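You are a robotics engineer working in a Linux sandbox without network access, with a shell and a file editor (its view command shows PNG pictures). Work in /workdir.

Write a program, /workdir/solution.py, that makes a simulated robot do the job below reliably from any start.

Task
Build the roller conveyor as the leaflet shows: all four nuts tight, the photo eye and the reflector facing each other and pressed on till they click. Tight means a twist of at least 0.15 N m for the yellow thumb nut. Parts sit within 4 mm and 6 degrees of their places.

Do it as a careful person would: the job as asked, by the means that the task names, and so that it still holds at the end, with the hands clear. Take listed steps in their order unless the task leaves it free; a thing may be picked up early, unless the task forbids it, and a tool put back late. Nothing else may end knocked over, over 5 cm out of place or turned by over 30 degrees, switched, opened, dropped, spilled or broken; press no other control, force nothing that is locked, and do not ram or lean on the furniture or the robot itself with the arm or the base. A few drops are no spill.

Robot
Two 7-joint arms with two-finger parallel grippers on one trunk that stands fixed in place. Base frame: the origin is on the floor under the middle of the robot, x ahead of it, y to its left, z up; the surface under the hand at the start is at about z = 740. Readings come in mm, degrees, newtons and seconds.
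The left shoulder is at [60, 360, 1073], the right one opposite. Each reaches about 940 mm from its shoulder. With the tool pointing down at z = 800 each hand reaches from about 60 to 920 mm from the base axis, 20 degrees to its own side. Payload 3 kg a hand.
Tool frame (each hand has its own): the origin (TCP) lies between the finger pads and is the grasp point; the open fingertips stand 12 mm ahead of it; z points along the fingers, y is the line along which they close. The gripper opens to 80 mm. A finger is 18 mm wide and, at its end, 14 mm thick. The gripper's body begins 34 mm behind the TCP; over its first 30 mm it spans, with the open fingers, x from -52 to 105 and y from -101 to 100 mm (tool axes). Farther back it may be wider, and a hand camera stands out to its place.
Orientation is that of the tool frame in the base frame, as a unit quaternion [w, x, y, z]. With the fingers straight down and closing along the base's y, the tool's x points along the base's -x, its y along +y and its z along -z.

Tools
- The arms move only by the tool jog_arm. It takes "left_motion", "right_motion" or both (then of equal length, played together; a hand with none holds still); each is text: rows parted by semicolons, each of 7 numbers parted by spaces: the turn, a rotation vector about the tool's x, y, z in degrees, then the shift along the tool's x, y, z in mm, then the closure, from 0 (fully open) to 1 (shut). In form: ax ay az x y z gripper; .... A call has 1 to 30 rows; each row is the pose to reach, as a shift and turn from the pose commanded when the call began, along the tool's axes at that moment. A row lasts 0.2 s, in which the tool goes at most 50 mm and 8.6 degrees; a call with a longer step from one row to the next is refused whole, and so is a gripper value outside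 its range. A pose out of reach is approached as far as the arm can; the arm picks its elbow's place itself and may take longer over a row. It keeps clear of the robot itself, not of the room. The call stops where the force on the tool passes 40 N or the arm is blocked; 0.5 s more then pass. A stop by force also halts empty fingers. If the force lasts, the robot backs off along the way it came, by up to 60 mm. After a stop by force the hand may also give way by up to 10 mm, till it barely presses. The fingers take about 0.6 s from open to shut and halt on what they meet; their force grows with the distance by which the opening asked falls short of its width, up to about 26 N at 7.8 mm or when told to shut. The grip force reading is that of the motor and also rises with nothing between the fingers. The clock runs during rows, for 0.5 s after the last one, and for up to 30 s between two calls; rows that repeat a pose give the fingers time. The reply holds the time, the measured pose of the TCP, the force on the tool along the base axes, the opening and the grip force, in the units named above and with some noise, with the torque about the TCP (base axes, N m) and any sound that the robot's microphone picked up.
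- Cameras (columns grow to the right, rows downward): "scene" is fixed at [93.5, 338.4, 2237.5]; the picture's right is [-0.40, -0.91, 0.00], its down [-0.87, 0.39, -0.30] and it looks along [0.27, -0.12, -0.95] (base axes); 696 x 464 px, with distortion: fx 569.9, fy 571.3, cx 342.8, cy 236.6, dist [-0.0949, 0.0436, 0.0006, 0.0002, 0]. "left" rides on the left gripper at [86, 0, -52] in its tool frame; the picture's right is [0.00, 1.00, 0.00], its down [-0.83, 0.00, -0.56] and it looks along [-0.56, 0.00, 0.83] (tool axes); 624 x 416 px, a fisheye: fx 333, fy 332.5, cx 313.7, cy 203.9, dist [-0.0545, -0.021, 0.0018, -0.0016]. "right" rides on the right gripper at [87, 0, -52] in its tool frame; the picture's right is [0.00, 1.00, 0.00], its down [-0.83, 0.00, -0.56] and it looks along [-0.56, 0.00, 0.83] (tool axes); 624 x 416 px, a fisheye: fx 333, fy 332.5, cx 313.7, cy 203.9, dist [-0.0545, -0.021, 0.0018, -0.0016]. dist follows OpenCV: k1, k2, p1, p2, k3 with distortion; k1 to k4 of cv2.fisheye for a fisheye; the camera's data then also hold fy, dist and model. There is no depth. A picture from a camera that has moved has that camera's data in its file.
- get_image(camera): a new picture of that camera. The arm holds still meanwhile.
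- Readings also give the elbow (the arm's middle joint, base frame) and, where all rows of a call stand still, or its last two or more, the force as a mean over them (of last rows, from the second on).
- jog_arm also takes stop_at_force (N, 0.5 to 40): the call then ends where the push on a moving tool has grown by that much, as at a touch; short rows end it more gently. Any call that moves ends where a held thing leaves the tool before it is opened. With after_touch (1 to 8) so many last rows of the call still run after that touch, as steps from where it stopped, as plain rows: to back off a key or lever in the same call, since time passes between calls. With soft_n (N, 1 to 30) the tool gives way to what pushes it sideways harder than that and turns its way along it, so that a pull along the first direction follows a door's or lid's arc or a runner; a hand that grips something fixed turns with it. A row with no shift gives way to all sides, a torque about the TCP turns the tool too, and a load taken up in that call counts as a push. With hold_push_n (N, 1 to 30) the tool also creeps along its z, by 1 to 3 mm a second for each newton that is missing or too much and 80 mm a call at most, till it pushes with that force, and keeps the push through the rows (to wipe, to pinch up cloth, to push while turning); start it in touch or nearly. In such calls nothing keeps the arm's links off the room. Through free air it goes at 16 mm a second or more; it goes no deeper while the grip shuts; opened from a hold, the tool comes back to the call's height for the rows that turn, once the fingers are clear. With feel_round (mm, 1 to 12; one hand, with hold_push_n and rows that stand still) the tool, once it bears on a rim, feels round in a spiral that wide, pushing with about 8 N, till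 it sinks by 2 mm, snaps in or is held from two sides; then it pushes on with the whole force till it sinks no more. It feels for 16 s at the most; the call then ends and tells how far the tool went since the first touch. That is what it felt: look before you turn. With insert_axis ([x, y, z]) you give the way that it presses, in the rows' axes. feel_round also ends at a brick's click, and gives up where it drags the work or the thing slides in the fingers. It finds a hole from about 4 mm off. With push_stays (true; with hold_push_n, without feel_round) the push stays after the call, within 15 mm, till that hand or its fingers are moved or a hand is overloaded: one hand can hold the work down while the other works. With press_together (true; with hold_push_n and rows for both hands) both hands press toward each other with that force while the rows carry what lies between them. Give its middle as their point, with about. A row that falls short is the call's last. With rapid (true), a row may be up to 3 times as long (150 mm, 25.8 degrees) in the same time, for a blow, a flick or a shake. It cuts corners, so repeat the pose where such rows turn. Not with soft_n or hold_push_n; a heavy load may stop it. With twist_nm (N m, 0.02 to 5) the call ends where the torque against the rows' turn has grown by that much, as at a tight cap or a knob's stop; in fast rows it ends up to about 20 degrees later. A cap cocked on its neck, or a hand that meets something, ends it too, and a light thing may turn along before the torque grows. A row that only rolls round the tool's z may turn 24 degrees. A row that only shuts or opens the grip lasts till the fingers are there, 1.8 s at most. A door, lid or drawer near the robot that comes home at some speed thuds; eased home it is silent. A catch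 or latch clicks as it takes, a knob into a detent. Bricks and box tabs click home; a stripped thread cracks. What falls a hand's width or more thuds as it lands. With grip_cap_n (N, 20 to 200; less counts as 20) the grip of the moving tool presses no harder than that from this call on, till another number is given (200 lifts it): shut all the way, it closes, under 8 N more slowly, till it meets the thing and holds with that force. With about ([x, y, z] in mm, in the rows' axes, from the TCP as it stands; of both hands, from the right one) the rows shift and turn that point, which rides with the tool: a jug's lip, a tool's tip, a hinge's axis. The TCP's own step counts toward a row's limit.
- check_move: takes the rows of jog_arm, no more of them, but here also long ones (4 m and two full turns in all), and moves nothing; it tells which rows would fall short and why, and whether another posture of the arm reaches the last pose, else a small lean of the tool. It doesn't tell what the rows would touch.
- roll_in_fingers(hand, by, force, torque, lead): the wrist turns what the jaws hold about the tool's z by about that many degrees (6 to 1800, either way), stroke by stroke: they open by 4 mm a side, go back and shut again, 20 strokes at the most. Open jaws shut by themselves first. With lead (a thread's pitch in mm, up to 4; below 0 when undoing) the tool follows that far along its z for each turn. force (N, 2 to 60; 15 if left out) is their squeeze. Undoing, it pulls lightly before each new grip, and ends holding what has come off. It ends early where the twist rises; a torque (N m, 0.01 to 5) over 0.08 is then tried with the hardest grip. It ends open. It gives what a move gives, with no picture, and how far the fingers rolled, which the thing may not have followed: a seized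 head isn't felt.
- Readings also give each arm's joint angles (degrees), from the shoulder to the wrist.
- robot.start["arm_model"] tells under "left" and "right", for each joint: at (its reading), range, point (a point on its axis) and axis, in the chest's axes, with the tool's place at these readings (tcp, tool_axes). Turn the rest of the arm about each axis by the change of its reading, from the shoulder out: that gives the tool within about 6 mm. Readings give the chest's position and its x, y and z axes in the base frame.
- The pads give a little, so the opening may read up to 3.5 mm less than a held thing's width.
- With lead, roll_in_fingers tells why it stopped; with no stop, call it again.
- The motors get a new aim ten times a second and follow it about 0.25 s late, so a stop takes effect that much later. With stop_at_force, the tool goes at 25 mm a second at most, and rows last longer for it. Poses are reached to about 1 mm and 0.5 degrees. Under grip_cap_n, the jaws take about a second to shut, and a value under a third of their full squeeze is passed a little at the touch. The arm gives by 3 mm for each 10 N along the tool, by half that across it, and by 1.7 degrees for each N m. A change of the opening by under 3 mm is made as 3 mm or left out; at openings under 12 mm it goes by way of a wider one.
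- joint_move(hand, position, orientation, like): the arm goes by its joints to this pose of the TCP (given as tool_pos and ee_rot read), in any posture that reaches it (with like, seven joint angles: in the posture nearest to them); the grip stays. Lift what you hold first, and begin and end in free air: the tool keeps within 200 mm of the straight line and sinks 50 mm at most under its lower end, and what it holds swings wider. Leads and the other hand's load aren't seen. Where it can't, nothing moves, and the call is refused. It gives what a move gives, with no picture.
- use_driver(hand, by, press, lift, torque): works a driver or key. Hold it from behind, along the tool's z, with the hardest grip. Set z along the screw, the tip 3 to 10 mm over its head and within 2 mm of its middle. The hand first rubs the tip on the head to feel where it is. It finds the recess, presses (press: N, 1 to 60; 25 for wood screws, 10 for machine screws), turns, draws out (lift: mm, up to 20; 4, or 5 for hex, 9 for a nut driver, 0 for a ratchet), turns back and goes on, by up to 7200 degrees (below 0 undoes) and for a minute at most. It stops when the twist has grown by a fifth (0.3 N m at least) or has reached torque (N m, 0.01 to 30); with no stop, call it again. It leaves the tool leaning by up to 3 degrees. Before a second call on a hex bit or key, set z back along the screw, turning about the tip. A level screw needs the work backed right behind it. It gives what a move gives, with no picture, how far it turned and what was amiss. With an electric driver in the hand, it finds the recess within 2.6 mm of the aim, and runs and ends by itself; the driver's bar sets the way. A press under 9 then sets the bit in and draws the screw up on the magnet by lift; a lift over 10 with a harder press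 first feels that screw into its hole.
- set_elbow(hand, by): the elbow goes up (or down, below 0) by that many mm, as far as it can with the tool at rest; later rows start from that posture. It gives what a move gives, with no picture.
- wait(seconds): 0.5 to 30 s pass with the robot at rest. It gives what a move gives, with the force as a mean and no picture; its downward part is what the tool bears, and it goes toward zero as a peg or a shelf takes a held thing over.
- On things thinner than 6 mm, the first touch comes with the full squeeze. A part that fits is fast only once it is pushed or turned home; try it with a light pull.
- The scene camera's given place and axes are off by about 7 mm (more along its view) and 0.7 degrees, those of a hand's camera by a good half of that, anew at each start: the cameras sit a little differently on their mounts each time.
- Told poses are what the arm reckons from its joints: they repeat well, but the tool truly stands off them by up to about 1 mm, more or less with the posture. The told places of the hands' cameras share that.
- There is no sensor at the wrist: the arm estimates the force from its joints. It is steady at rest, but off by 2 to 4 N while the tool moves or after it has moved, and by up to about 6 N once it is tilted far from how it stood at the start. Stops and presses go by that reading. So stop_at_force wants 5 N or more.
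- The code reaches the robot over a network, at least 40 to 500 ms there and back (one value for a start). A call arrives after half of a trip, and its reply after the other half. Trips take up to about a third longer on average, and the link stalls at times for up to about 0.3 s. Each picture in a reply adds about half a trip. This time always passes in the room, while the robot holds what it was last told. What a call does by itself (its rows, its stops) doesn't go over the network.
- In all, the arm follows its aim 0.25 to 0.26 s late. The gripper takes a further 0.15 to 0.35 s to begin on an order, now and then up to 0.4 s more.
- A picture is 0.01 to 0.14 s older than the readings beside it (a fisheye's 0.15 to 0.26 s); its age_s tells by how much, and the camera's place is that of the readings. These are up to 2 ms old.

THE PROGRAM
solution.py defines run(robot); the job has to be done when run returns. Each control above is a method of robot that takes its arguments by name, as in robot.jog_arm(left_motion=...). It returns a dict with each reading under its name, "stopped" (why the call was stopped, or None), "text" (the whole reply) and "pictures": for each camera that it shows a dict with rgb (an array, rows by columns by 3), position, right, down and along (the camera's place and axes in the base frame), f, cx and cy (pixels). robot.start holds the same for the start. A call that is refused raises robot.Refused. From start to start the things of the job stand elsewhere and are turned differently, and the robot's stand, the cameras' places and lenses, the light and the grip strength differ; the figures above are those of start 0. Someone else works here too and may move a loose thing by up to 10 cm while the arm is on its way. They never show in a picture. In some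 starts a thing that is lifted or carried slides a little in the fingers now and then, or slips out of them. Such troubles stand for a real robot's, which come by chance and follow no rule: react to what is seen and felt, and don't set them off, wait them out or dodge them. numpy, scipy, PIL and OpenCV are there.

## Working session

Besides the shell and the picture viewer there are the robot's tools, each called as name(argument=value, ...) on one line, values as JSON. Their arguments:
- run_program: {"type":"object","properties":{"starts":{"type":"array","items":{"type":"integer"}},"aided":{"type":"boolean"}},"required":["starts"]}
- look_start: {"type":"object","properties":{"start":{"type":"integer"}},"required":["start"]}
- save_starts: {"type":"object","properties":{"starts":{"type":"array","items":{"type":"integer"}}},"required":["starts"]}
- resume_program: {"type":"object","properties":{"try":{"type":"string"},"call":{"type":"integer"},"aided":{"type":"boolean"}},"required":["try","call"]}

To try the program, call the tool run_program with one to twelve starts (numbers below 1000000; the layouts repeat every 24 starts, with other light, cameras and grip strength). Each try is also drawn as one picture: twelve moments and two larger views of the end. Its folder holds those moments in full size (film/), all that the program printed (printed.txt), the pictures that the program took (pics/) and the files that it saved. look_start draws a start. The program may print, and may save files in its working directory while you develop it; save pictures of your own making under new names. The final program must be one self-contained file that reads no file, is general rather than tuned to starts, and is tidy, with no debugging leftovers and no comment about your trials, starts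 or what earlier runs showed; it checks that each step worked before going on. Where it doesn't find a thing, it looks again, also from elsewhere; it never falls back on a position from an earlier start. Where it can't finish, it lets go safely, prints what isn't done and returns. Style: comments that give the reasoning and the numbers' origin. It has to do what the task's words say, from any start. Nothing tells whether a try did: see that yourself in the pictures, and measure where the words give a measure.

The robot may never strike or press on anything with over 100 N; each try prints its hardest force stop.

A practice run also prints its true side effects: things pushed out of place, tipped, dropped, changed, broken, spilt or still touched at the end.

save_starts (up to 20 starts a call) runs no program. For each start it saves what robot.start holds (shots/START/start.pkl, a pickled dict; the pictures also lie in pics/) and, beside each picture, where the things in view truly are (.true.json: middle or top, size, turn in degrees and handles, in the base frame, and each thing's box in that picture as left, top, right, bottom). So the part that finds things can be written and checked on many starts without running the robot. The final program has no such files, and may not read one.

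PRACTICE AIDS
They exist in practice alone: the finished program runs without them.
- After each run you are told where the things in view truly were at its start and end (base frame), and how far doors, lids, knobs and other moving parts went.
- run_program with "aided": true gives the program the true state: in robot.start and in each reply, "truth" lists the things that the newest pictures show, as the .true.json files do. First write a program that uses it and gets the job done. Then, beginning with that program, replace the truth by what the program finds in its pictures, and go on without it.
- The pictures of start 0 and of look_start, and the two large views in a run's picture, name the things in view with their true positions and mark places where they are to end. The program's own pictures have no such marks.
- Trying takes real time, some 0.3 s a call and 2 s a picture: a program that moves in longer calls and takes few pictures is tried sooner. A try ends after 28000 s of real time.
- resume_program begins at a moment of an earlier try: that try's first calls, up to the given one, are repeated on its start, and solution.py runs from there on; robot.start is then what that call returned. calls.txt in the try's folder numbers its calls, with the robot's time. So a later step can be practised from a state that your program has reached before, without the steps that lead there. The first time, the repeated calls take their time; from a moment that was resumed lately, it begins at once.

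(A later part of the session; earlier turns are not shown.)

```bash
cd /workdir; wc -l src/*.py; cat src/10_geometry.py src/15_sizes.py src/20_camera.py src/25_solids.py
```

```text
    86 src/10_geometry.py
    13 src/15_sizes.py
   115 src/20_camera.py
   106 src/25_solids.py
    72 src/30_kin.py
   140 src/35_arm.py
   117 src/40_plate.py
   191 src/45_shapes.py
   115 src/50_parts.py
   146 src/55_search.py
   304 src/60_planner.py
    54 src/65_pilot.py
   224 src/70_lookout.py
   241 src/80_builder.py
  1924 total
from collections import namedtuple
from contextlib import contextmanager
from functools import cache, cached_property
from itertools import product

import numpy as np
import cv2
from scipy import ndimage
from scipy.optimize import least_squares
from scipy.spatial.transform import Rotation

X, Y, Z = np.eye(3)
CORNERS = np.array(list(product((-1, 1), repeat=3)))


def rot(axis, degrees):
    return Rotation.from_rotvec(np.asarray(axis, float) * np.radians(degrees)).as_matrix()


def turn_vector(R):
    return np.degrees(Rotation.from_matrix(R).as_rotvec())


def pose(p=(0, 0, 0), R=None):
    T = np.eye(4)
    T[:3, 3] = p
    if R is not None:
        T[:3, :3] = R
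    return T


def nudge(v):
    """The pose of a shift v[:3] (mm) with a rotation vector v[3:] (degrees)."""
    return pose(v[:3], rot(v[3:6], 1))


def inv(T):
    return pose(-T[:3, :3].T @ T[:3, 3], T[:3, :3].T)


def apply(T, points):
    return np.asarray(points, float) @ T[:3, :3].T + T[:3, 3]


def shifted(T, d):
    return pose(T[:3, 3] + d, T[:3, :3])


def raised(T, level):
    return shifted(T, max(level - T[2, 3], 0) * Z)


def apart(A, B):
    """How far two poses lie apart, in mm and in degrees."""
    return norm(A[:3, 3] - B[:3, 3]), norm(turn_vector(A[:3, :3] @ B[:3, :3].T))


def heading(v):
    return np.degrees(np.arctan2(v[1], v[0]))


def wrap(degrees, period=360):
    return (degrees + period / 2) % period - period / 2


def norm(v):
    return np.linalg.norm(v, axis=-1)


def hand_down(yaw=0.0, pitch=0.0):
    """Fingers down with the camera looking toward `yaw`; `pitch` swings the fingers that way too."""
    return rot(Z, yaw) @ rot(Y, -pitch) @ np.diag([-1.0, 1.0, -1.0])


def lean(T):
    """How many degrees the fingers of a hand pose (or of many) are off straight down."""
    return np.degrees(np.arccos(np.clip(-T[..., 2, 2], -1, 1)))


def level_frame(T):
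    """Upright axes at a thing, with x along whichever of its own axes lies flattest."""
    return pose(T[:3, 3], rot(Z, heading(T[:3, 0] if abs(T[2, 0]) < 0.8 else T[:3, 2])))


def unit(v):
    return v / np.maximum(norm(v), 1e-9)[..., None]
BENCH = 740.0           # height of the bench top, as the task gives it

# The frame, measured from close pictures. Its origin is the middle of the plate's hole grid,
# x runs across the conveyor (away from the robot), y along it (to the left), z up.
PITCH = 12.7                                    # the plate has 15 x 28 square holes at half an inch
HOLE_X, HOLE_Y = (np.arange(15) - 7) * PITCH, (np.arange(28) - 13.5) * PITCH
PLATE_LEVEL = 11.3                              # of the holes above the bench
BAR_X, BAR_TOP, AXLE = 52.0, 58.7, 50.7         # the two side bars, 12 thick, and the rollers' height
SLOT_Y = 150.0 - 38.0 * np.arange(8)            # roller slots, from the left
STOP_Y, STOP_SEAT = -150.0, 36.6                # the end stop's slot, and its underside when seated
STUD_Y, STUD_TOP = (131.0, -97.0), 81.2
POST_X, POST_Y, POST_SEAT, POST_TOP = 85.0, -40.0, 64.7, 73.0
LEAFLET_LEAN = 28.3                             # degrees back from upright
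class View:
    """A picture with its lens; T carries the camera's axes (right, down, along) into the base frame."""

    def __init__(self, picture):
        self.rgb = np.ascontiguousarray(picture["rgb"][..., :3])
        u, _, vt = np.linalg.svd(np.array([picture[k] for k in ("right", "down", "along")], float).T)
        self.told = pose(picture["position"], u @ vt)
        self.T = self.told.copy()
        self.focal = np.array([picture["f"], picture.get("fy", picture["f"])], float)
        self.centre = np.array([picture["cx"], picture["cy"]], float)
        self.dist = np.array(picture["dist"], float)
        self.size = np.array(self.rgb.shape[1::-1])
        self.tool, self.opening = np.eye(4), 80.0       # the hand's pose and opening tell what it hides
        self.neutral = None

    @cached_property
    def tint(self):
        return tints(self.rgb, self.neutral)

    @cached_property
    def smooth(self):
        return cv2.GaussianBlur(self.rgb.astype(np.float32), (0, 0), 0.6)

    @property
    def eye(self):
        return self.T[:3, 3]

    def bend(self, angle):
        k, a2 = self.dist, angle * angle
        return 1 + a2 * (k[0] + a2 * (k[1] + a2 * (k[2] + a2 * k[3])))

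    def project(self, points, T=None):
        T = self.T if T is None else T
        q = (np.asarray(points, float) - T[:3, 3]) @ T[:3, :3]
        r = np.maximum(np.hypot(q[..., 0], q[..., 1]), 1e-9)
        angle = np.arctan2(r, q[..., 2])
        inside = np.minimum(angle, 1.2)             # the lens polynomial folds back farther out
        scale = (inside * self.bend(inside) + angle - inside) / r
        return q[..., :2] * scale[..., None] * self.focal + self.centre

    def rays(self, uv):
        d = (np.asarray(uv, float) - self.centre) / self.focal
        r = np.maximum(norm(d), 1e-9)
        angle = r
        for _ in range(12):
            angle = r / self.bend(np.minimum(angle, 1.2))
        q = np.concatenate([d * (np.sin(angle) / r)[..., None], np.cos(angle)[..., None]], -1)
        return q @ self.T[:3, :3].T

    def on_level(self, uv, z):
        d = self.rays(uv)
        return self.eye + d * ((z - self.eye[2]) / np.minimum(d[..., 2], -1e-6))[..., None]

    def inside(self, uv, margin=3):
        """Within the picture and within the lens's bright circle, which ends at about 0.98 rad."""
        return ((uv >= margin) & (uv <= self.size - 1 - margin)).all(-1) & (norm((uv - self.centre) / self.focal) < 0.93)

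    def sees(self, points, screens=None):
        """Whether each point is in the picture, and behind neither the hand nor one of the boxes `screens`."""
        seen = self.inside(self.project(points))
        screens = hand_screens(self.opening).moved(self.tool) + (screens or Boxes())
        seen[seen] = ~screens.hide(self.eye, points[seen])
        return seen

    def sample(self, image, uv, smooth=cv2.INTER_LINEAR):
        flat = uv.astype(np.float32).reshape(-1, uv.shape[-2], 2)
        out = cv2.remap(image, flat[..., 0], flat[..., 1], smooth, borderMode=cv2.BORDER_CONSTANT)
        return out.reshape(uv.shape[:-1] + image.shape[2:])


def sheet(T, xs, ys):
    """The points (x, y, 0) of the frame T as a raster: rows go with x, columns with y."""
    return T[:3, 3] + np.asarray(xs)[:, None, None] * T[:3, 0] + np.asarray(ys)[None, :, None] * T[:3, 1]


ANY, BENCH_BLUE, BLUE, GREY, WHITE, BLACK, YELLOW, RED, ORANGE, WOOD = range(10)


def shades(rgb):
    """Log red over green, log blue over green and log green: the first two don't change with the light."""
    r, g, b = np.log(cv2.GaussianBlur(rgb.astype(np.float32), (0, 0), 0.7) + 1).transpose(2, 0, 1)
    return np.stack([r - g, b - g, g], -1)


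def camera_shade(views, plate):
    """How one camera renders things: its colour cast by the plate's bare metal, its brightness by the bench."""
    metal = sheet(plate, HOLE_X[1:] - PITCH / 2, HOLE_Y[1:] - PITCH / 2)
    ground = sheet(shifted(plate, -PLATE_LEVEL * Z), np.arange(-240, 90, 6.0), np.r_[-480:-200:6.0, 200:480:6.0])
    metal, ground = (np.median(np.vstack([v.sample(shades(v.rgb), v.project(points))[v.sees(points)] for v in views]), 0)
                     for points in (metal, ground))
    return np.array([metal[0] + 0.05, metal[1], ground[2]], np.float32)     # the metal is a little less red than white


def tints(rgb, neutral):
    """For each pixel, how much it looks like each of the colours above, from 0 to 1.

    The bounds lie midway between the colours that the parts show. The bench, 0.19 less red and
    0.18 bluer than white, is the measure of lightness in each picture."""
    shade = shades(rgb) - neutral
    on_bench = (np.abs(shade[..., :2] - (-0.19, 0.18)) < 0.07).all(-1) & (shade[..., 2] > -1.2)
    light = shade[..., 2] - (np.median(shade[on_bench, 2]) if on_bench.sum() > 3000 else 0)
    redness = shade[..., 0]
    warmth = redness - shade[..., 1]
    hue = redness / np.maximum(warmth, 0.2)

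    def above(value, bound, blur):
        return np.clip(0.5 + (value - bound) / blur, 0, 1)

    plain = above(warmth, -0.18, 0.16) * above(-warmth, -0.3, 0.2)
    warm = above(warmth, 0.45, 0.3)
    amber = above(hue, 0.25, 0.1) * above(-hue, -0.68, 0.15)
    return [0 * light, above(-warmth, 0.18, 0.16) * above(warmth, -0.68, 0.25), above(-warmth, 0.68, 0.25),
            plain * above(light, -0.55, 0.3) * above(-light, -0.68, 0.2), plain * above(light, 0.35, 0.3),
            plain * above(-light, 0.1, 0.4), warm * above(-hue, -0.25, 0.1), warm * above(hue, 0.68, 0.15),
            amber * above(redness, 0.41, 0.12), amber * above(warmth, 0.3, 0.2) * above(-redness, -0.52, 0.12)]
class Boxes:
    """A set of boxes, each a pose and three half sizes: what a hand may hit and what hides things."""

    def __init__(self, items=()):
        self.items = list(items)

    def __add__(self, other):
        return Boxes(self.items + other.items)

    @cached_property
    def arrays(self):
        return np.array([B for B, _ in self.items]).reshape(-1, 4, 4), np.array([h for _, h in self.items]).reshape(-1, 3)

    def moved(self, T):
        return Boxes((T @ B, half) for B, half in self.items)

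    def near(self, point, reach):
        B, half = self.arrays
        outside = np.abs(np.einsum("kj,kji->ki", point - B[:, :3, 3], B[:, :3, :3])) - half
        return Boxes(item for item, d in zip(self.items, norm(np.maximum(outside, 0))) if d < reach)

    def gap(self, points):
        """The distance from each point to the nearest box, below zero inside one."""
        nearest = np.full(points.shape[:-1], 1e3, np.float32)
        for B, half in self.items:
            d = np.abs((points - B[:3, 3]) @ B[:3, :3]) - half
            nearest = np.minimum(nearest, norm(np.maximum(d, 0)) + np.minimum(d.max(-1), 0))
        return nearest

    def clearance(self, poses, obstacles, enough=20.0):
        """How far these boxes keep from the obstacles at each of the poses, by separating axes."""
        least = np.full(len(poses), enough)
        if not len(poses):
            return least
        A, mine = self.arrays
        A = poses[:, None] @ A
        middle = A[..., :3, 3].mean((0, 1))
        for B, half in obstacles.near(middle, (norm(A[..., :3, 3] - middle) + norm(mine)).max() + enough).items:
            t = (A[..., :3, 3] - B[:3, 3]) @ B[:3, :3]
            n, m = np.nonzero(norm(np.maximum(np.abs(t) - half, 0)) - norm(mine) < least[:, None])
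            R = A[n, m, :3, :3].transpose(0, 2, 1) @ B[:3, :3]
            axes = np.concatenate([np.broadcast_to(np.eye(3), R.shape), R] + [np.cross(e, R) for e in (X, Y, Z)], 1)
            apart = (np.abs(axes @ t[n, m, :, None]) - np.abs(axes @ R.transpose(0, 2, 1)) @ mine[m, :, None])[..., 0]
            apart = (apart - np.abs(axes) @ half - 1e-3) / (norm(axes) + 1e-6)
            np.minimum.at(least, n, apart.max(1))
        return least

    def hide(self, eye, points, grow=0.0):
        """Whether the line of sight to each point passes through a box."""
        rays = (points - eye).reshape(-1, 3)
        directions, hidden = unit(rays), np.zeros(len(rays), bool)
        for B, half in self.items:
            middle, radius = B[:3, 3] - eye, norm(half + grow)
            toward = np.flatnonzero(directions @ middle > np.sqrt(norm(middle) ** 2 - radius ** 2)
                                    if norm(middle) > radius else ~hidden)
            if len(toward):
                start, step = -middle @ B[:3, :3], rays[toward] @ B[:3, :3] + 1e-9
                a, b = (-half - grow - start) / step, (half + grow - start) / step
                enter, leave = np.minimum(a, b).max(-1), np.maximum(a, b).min(-1)
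                hidden[toward] |= (enter < leave) & (leave > 0) & (enter < 1)
        return hidden.reshape(points.shape[:-1])


def box(xs, ys, zs):
    spans = np.array([xs, ys, zs], float)
    return pose(spans.mean(1)), np.abs(spans[:, 1] - spans[:, 0]) / 2


def frame_boxes():
    items = [box((-95.5, 95.5), (-178, 178), (-PLATE_LEVEL, 0.5))]
    for s in (-1, 1):
        items.append(box((46 * s, 58 * s), (-166, 166), (28.7, BAR_TOP)))
        items.append(box((79 * s, 91 * s), (POST_Y - 8, POST_Y + 8), (0, POST_TOP)))
        items += [box((49 * s, 55 * s), (y - 3, y + 3), (BAR_TOP, STUD_TOP)) for y in STUD_Y]
        items += [box((47 * s, 57 * s), (y - 5, y + 5), (0, 28.7)) for y in (-152, 0, 152)]
    return Boxes(items)


def leaflet_boxes(T):
    """The sheet, and behind it the prop that it leans on."""
    prop = Boxes([box((20, 195), (-211, 211), (0, 35)), box((110, 195), (-211, 211), (0, 205))])
    return Boxes([box((0, 3), (-211, 211), (0, 297))]).moved(T) + prop.moved(T @ pose(R=rot(Y, -LEAFLET_LEAN)))


def hand_boxes(opening):
    """The hand in its tool frame. The pads are exact; body, camera and wrist carry 2 to 5 mm of margin."""
    items = [box((-23, 23), (-103, 103), (-52, -32)), box((-34, 34), (-103, 103), (-107, -50)),
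             box((-55, -20), (-20, 20), (-80, -39)), box((20, 111), (-18, 18), (-82, -41)),
             box((-48, 48), (-48, 48), (-215, -105))]
    for s in (-1, 1):
        y = opening / 2
        items += [box((-9, 9), (s * y, s * (y + 14)), (-7, 12)),
                  box((-11, 11), (s * y, s * (y + 18)), (-13, -7)),
                  box((-11, 11), (s * y, s * (y + 27)), (-34, -13))]
    return Boxes(items)


def hand_screens(opening):
    """The fingers and the hand's body as its own camera sees them, a little enlarged."""
    items = [box((-25, 25), (-105, 105), (-110, -32))]
    for s in (-1, 1):
        y = opening / 2
        items += [box((-10.5, 10.5), (s * (y - 0.5), s * (y + 16)), (-9, 13.5)),
                  box((-12, 12), (s * (y + 4), s * (y + 23)), (-20, -7)),
                  box((-12, 12), (s * (y - 2), s * (y + 30)), (-34, -20))]
    return Boxes(items)
```

```bash
cd /workdir; cat src/30_kin.py src/35_arm.py
```

```text
class Kinematics:
    """The arm's chain as robot.start describes it, for choosing postures and foreseeing reach."""

    def __init__(self, model, chest):
        self.at = np.array(model["at"], float)
        self.low, self.high = np.array(model["range"], float).T
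        self.axis = np.array(model["axis"], float) @ chest[:3, :3].T
        self.axis /= norm(self.axis)[:, None]
        self.point = apply(chest, model["point"])
        u, _, vt = np.linalg.svd(np.array(model["tool_axes"], float).T)
        self.tool = chest @ pose(model["tcp"], u @ vt)
        self.shoulder = self.point[0]
        self.sense = np.sign(self.axis[0, 2])       # the left arm counts its turns mirrored
        self.cross = np.array([np.cross(np.eye(3), a) for a in self.axis])

    def forward(self, q):
        """For postures (n, 7): the tool's place and axes, and each joint's point and axis."""
        angle = np.radians(q - self.at)
        R, t = np.tile(np.eye(3), (len(q), 1, 1)), np.zeros((len(q), 3))
        points, axes = [], []
        for j, K in enumerate(self.cross):
            points.append(R @ self.point[j] + t)
            axes.append(R @ self.axis[j])
            a = angle[:, j, None, None]
            R = R @ (np.eye(3) + np.sin(a) * K + (1 - np.cos(a)) * (K @ K))
            t = points[-1] - R @ self.point[j]
        return R @ self.tool[:3, 3] + t, R @ self.tool[:3, :3], np.stack(points, 1), np.stack(axes, 1)

    def poses(self, q):
        return np.array([pose(p, R) for p, R in zip(*self.forward(q)[:2])])

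    def solve(self, T, seed=None):
        """Postures for the poses T (n, 4, 4) with the elbow upright, and whether each is reached."""
        p, R = T[:, :3, 3], T[:, :3, :3]
        if seed is None:
            out = p - self.shoulder
            azimuth = np.degrees(np.arctan2(out[:, 1], out[:, 0]))
            yaw = np.degrees(np.arctan2(-R[:, 0, 1], R[:, 1, 1]))
            middle = (self.low[6] + self.high[6]) / 2
            q = np.tile([0.0, 20, 0, 120, 0, 45, 0], (len(T), 1))
            q[:, 0] = self.sense * azimuth
            q[:, 6] = middle + wrap(self.sense * (azimuth - yaw) - middle)
        else:
            q = np.tile(np.asarray(seed, float), (len(T), 1))
        low, high = self.low + 4, self.high - 4
        high[3] -= 4                                # a folded forearm would meet the upper arm
        low[3] += 22                                # a straight elbow leaves no reach to correct with
        for step in range(40):
            tp, tR, points, axes = self.forward(q)
            error = np.hstack([(p - tp) / 300, Rotation.from_matrix(R @ tR.transpose(0, 2, 1)).as_rotvec()])
            J = np.concatenate([np.cross(axes, tp[:, None] - points) / 300, axes], 2).transpose(0, 2, 1)
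            # The spare freedom keeps joint 3 near zero, which holds the elbow over the arm, off the walls.
            weight = np.array([0, 0, 0.06, 0, 0.015, 0, 0]) * (1 if step < 30 else 0.05)
            H = J.transpose(0, 2, 1) @ J + np.diag(weight ** 2 + 1e-3)
            g = np.einsum("nij,ni->nj", J, error) - weight ** 2 * np.radians(q)
            pinned = ((q <= low) & (g < 0)) | ((q >= high) & (g > 0))
            H += pinned[:, :, None] * np.eye(7) * 1e3
            dq = np.degrees(np.linalg.solve(H, g[..., None])[..., 0])
            q = np.clip(q + dq * np.minimum(1, 20 / np.maximum(np.abs(dq).max(1, keepdims=True), 1e-9)), low, high)
        return q, norm(error) < 0.004

    def strain(self, q):
        """A cost for postures near a limit or with a twisted wrist, where the robot swings the elbow far out."""
        slack = np.minimum(q - self.low - 22 * (np.arange(7) == 3), self.high - q)
        wrist = q[:, 6] - (self.low[6] + self.high[6]) / 2
        return ((np.maximum(30 - slack, 0) / 20) ** 2).sum(1) + (q[:, 2] / 25) ** 2 + (q[:, 4] / 60) ** 2 + (wrist / 300) ** 2

    def gap(self, q, obstacles):
        """How far the forearm and the wrist, as balls of 65 mm radius, keep from the obstacles."""
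        p, R, points, _ = self.forward(q)
        forearm = points[:, 3, None] + np.linspace(0, 1, 6)[:, None] * (points[:, 4] - points[:, 3])[:, None]
        return obstacles.gap(np.concatenate([forearm, (p - 215 * R[..., 2])[:, None]], 1)).min(1) - 65
class Setback(Exception):
    """A step did not go as planned; a fresh look and another try may mend it."""


class GivenUp(Exception):
    """A step cannot be done, so the later ones must not be begun."""


class Arm:
    """One arm with its hand and camera. Poses are in the base frame, less this arm's own bias."""

    def __init__(self, robot, side):
        start = robot.start
        self.robot, self.side = robot, side
        self.kin = Kinematics(start["arm_model"][side], pose(start["chest position"], np.array(start["chest axes"]).T))
        self.bias = np.zeros(3)
        self.closure = 0.0
        self.neutral = None             # how this hand's camera renders a plain grey
        self.load = self.grip = None    # the thing in the fingers, and its pose in the tool frame
        self.read(start)
        self.aim = self.T.copy()        # the commanded pose, from which the robot counts its rows
        self.told_mount = inv(self.T) @ View(start["pictures"][side]).told
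        self.mount = self.told_mount.copy()

    def read(self, reply):
        w, x, y, z = reply[self.side + "_ee_rot"]
        self.T = pose(np.add(reply[self.side + "_tool_pos"], self.bias), Rotation.from_quat([x, y, z, w]).as_matrix())
        self.q = np.array(reply[self.side + "_joint angles"], float)
        self.force = np.array(reply[self.side + "_ft_force"], float)
        self.width = float(reply[self.side + "_width"])
        self.heard = " ".join(line for line in reply["text"].split("\n") if line.startswith("heard"))
        self.reply = reply
        return reply["stopped"]

    def play(self, rows, **options):
        text = "; ".join(" ".join(f"{v:.3f}" for v in row) for row in rows)
        return self.read(self.robot.jog_arm(**{self.side + "_motion": text}, **options))

    def glide(self, T, speed=100.0, **options):
        """A straight move at `speed` mm/s, where a degree counts as 4 mm; returns why it stopped, if it did."""
        while True:
            step = inv(self.aim) @ T
            whole = np.r_[turn_vector(step[:3, :3]), step[:3, 3]]
            n = int(max(norm(whole[3:]), 4 * norm(whole[:3])) / (0.2 * speed)) + 1
            rows = [np.r_[whole * k / n, self.closure] for k in range(1, min(n, 30) + 1)]
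            stopped = self.play(rows, **options)
            self.aim = self.aim @ nudge(np.r_[rows[-1][3:6], rows[-1][:3]])
            if stopped:
                self.resync()
            if stopped or n <= 30:
                return stopped

    def resync(self):
        """After a call that ended where it chose, the robot counts its rows from about where it stands."""
        turned = norm(turn_vector(self.T[:3, :3] @ self.aim[:3, :3].T)) > 1
        self.aim = pose(self.T[:3, 3], (self.T if turned else self.aim)[:3, :3])

    def move(self, T, speed=100.0, **options):
        stopped = self.glide(T, speed, **options)
        if stopped:
            raise Setback(f"the {self.side} arm was stopped: {stopped}")

    def settle(self, T, tolerance):
        """Goes to T so that the fingers or their load stand within the tolerance, as seen from above.

        Each move ends off by some tenths of a mm, mostly by chance: so it corrects by a part and goes anew."""
        points = apply(self.grip, self.load.kind.corners) if self.load else 10 * CORNERS
        offset = np.zeros(6)
        for attempt in range(8):
            guard = {"stop_at_force": 12} if self.load and not attempt else {}      # a seat may be taken already
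            self.move(pose(T[:3, 3] + offset[:3] + attempt % 2 * Z, rot(offset[3:], 1) @ T[:3, :3]), 50, **guard)
            if norm((apply(T, points) - apply(self.T, points))[:, :2]).max() < tolerance + 0.04 * attempt:
                break
            offset = 0.6 * (offset + np.r_[(T - self.T)[:3, 3], turn_vector(T[:3, :3] @ self.T[:3, :3].T)])

    def lower(self, level, force, speed=15.0):
        """Straight down to the height `level`, or till it bears with the force; returns why it stopped, if it did."""
        return self.glide(shifted(self.aim, (level - self.aim[2, 3]) * Z), speed, stop_at_force=force)

    def turned(self, degrees):
        return self.aim @ pose(R=rot(Z, degrees))

    def roll(self, degrees):
        """Runs a nut down its thread (M6, so a pitch of 1 mm), stroke by stroke. It ends with the fingers open."""
        stopped = self.read(self.robot.roll_in_fingers(hand=self.side, by=degrees, force=15, torque=0.25, lead=1.0))
        self.resync()
        self.closure = 1 - self.width / 80
        return stopped

    def wring(self):
        """Grips a nut hard and turns on till the pads slip. Returns the twist that the nut has taken, in N m.

        Under load the reading scatters by 0.1 N m and fades within seconds. So it is taken after each of
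        several short steps, and against that after a like step with open fingers."""
        opening, twists = self.width, []
        self.move(self.turned(-30))
        for step in range(7):
            self.move(self.turned(7), 40)
            twists.append(self.reply[self.side + "_moment"][2])
            if step == 0:
                self.fingers(0)
        self.fingers(opening)
        return np.mean(twists[2:]) - twists[0]

    def is_held_fast(self):
        """A light pull: whether the load keeps the hand from rising."""
        level = self.T[2, 3]
        self.glide(shifted(self.aim, 5 * Z), 8, stop_at_force=10)
        fast = self.T[2, 3] < level + 1.5
        self.move(shifted(self.aim, (level - self.aim[2, 3]) * Z * fast), 20)
        return fast

    def swing(self, T, q):
        """Through free air by the joints, into the posture q."""
        x, y, z, w = Rotation.from_matrix(T[:3, :3]).as_quat()
        try:
            stopped = self.read(self.robot.joint_move(hand=self.side, position=(T[:3, 3] - self.bias).tolist(),
                                                      orientation=[w, x, y, z], like=np.asarray(q).tolist()))
        except self.robot.Refused:
            return self.move(T, 150)
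        self.aim = T.copy()
        if stopped:
            self.resync()
            raise Setback(f"the {self.side} arm was stopped: {stopped}")

    def fingers(self, opening):
        self.closure = 1 - opening / 80
        self.play([np.r_[np.zeros(6), self.closure]] * 2)

    def look(self):
        self.read(self.robot.wait(seconds=0.5))     # a picture is up to 0.26 s old, and has to show the hand at rest
        view = View(self.robot.get_image(camera=self.side)["pictures"][self.side])
        view.tool = shifted(view.told @ inv(self.told_mount), self.bias)
        view.T = view.tool @ self.mount
        view.opening, view.neutral = self.width, self.neutral
        return view

    def body(self):
        """The hand with what it holds, in the tool frame."""
        return hand_boxes(self.width) + (self.load.kind.shape.boxes.moved(self.grip) if self.load else Boxes())
```

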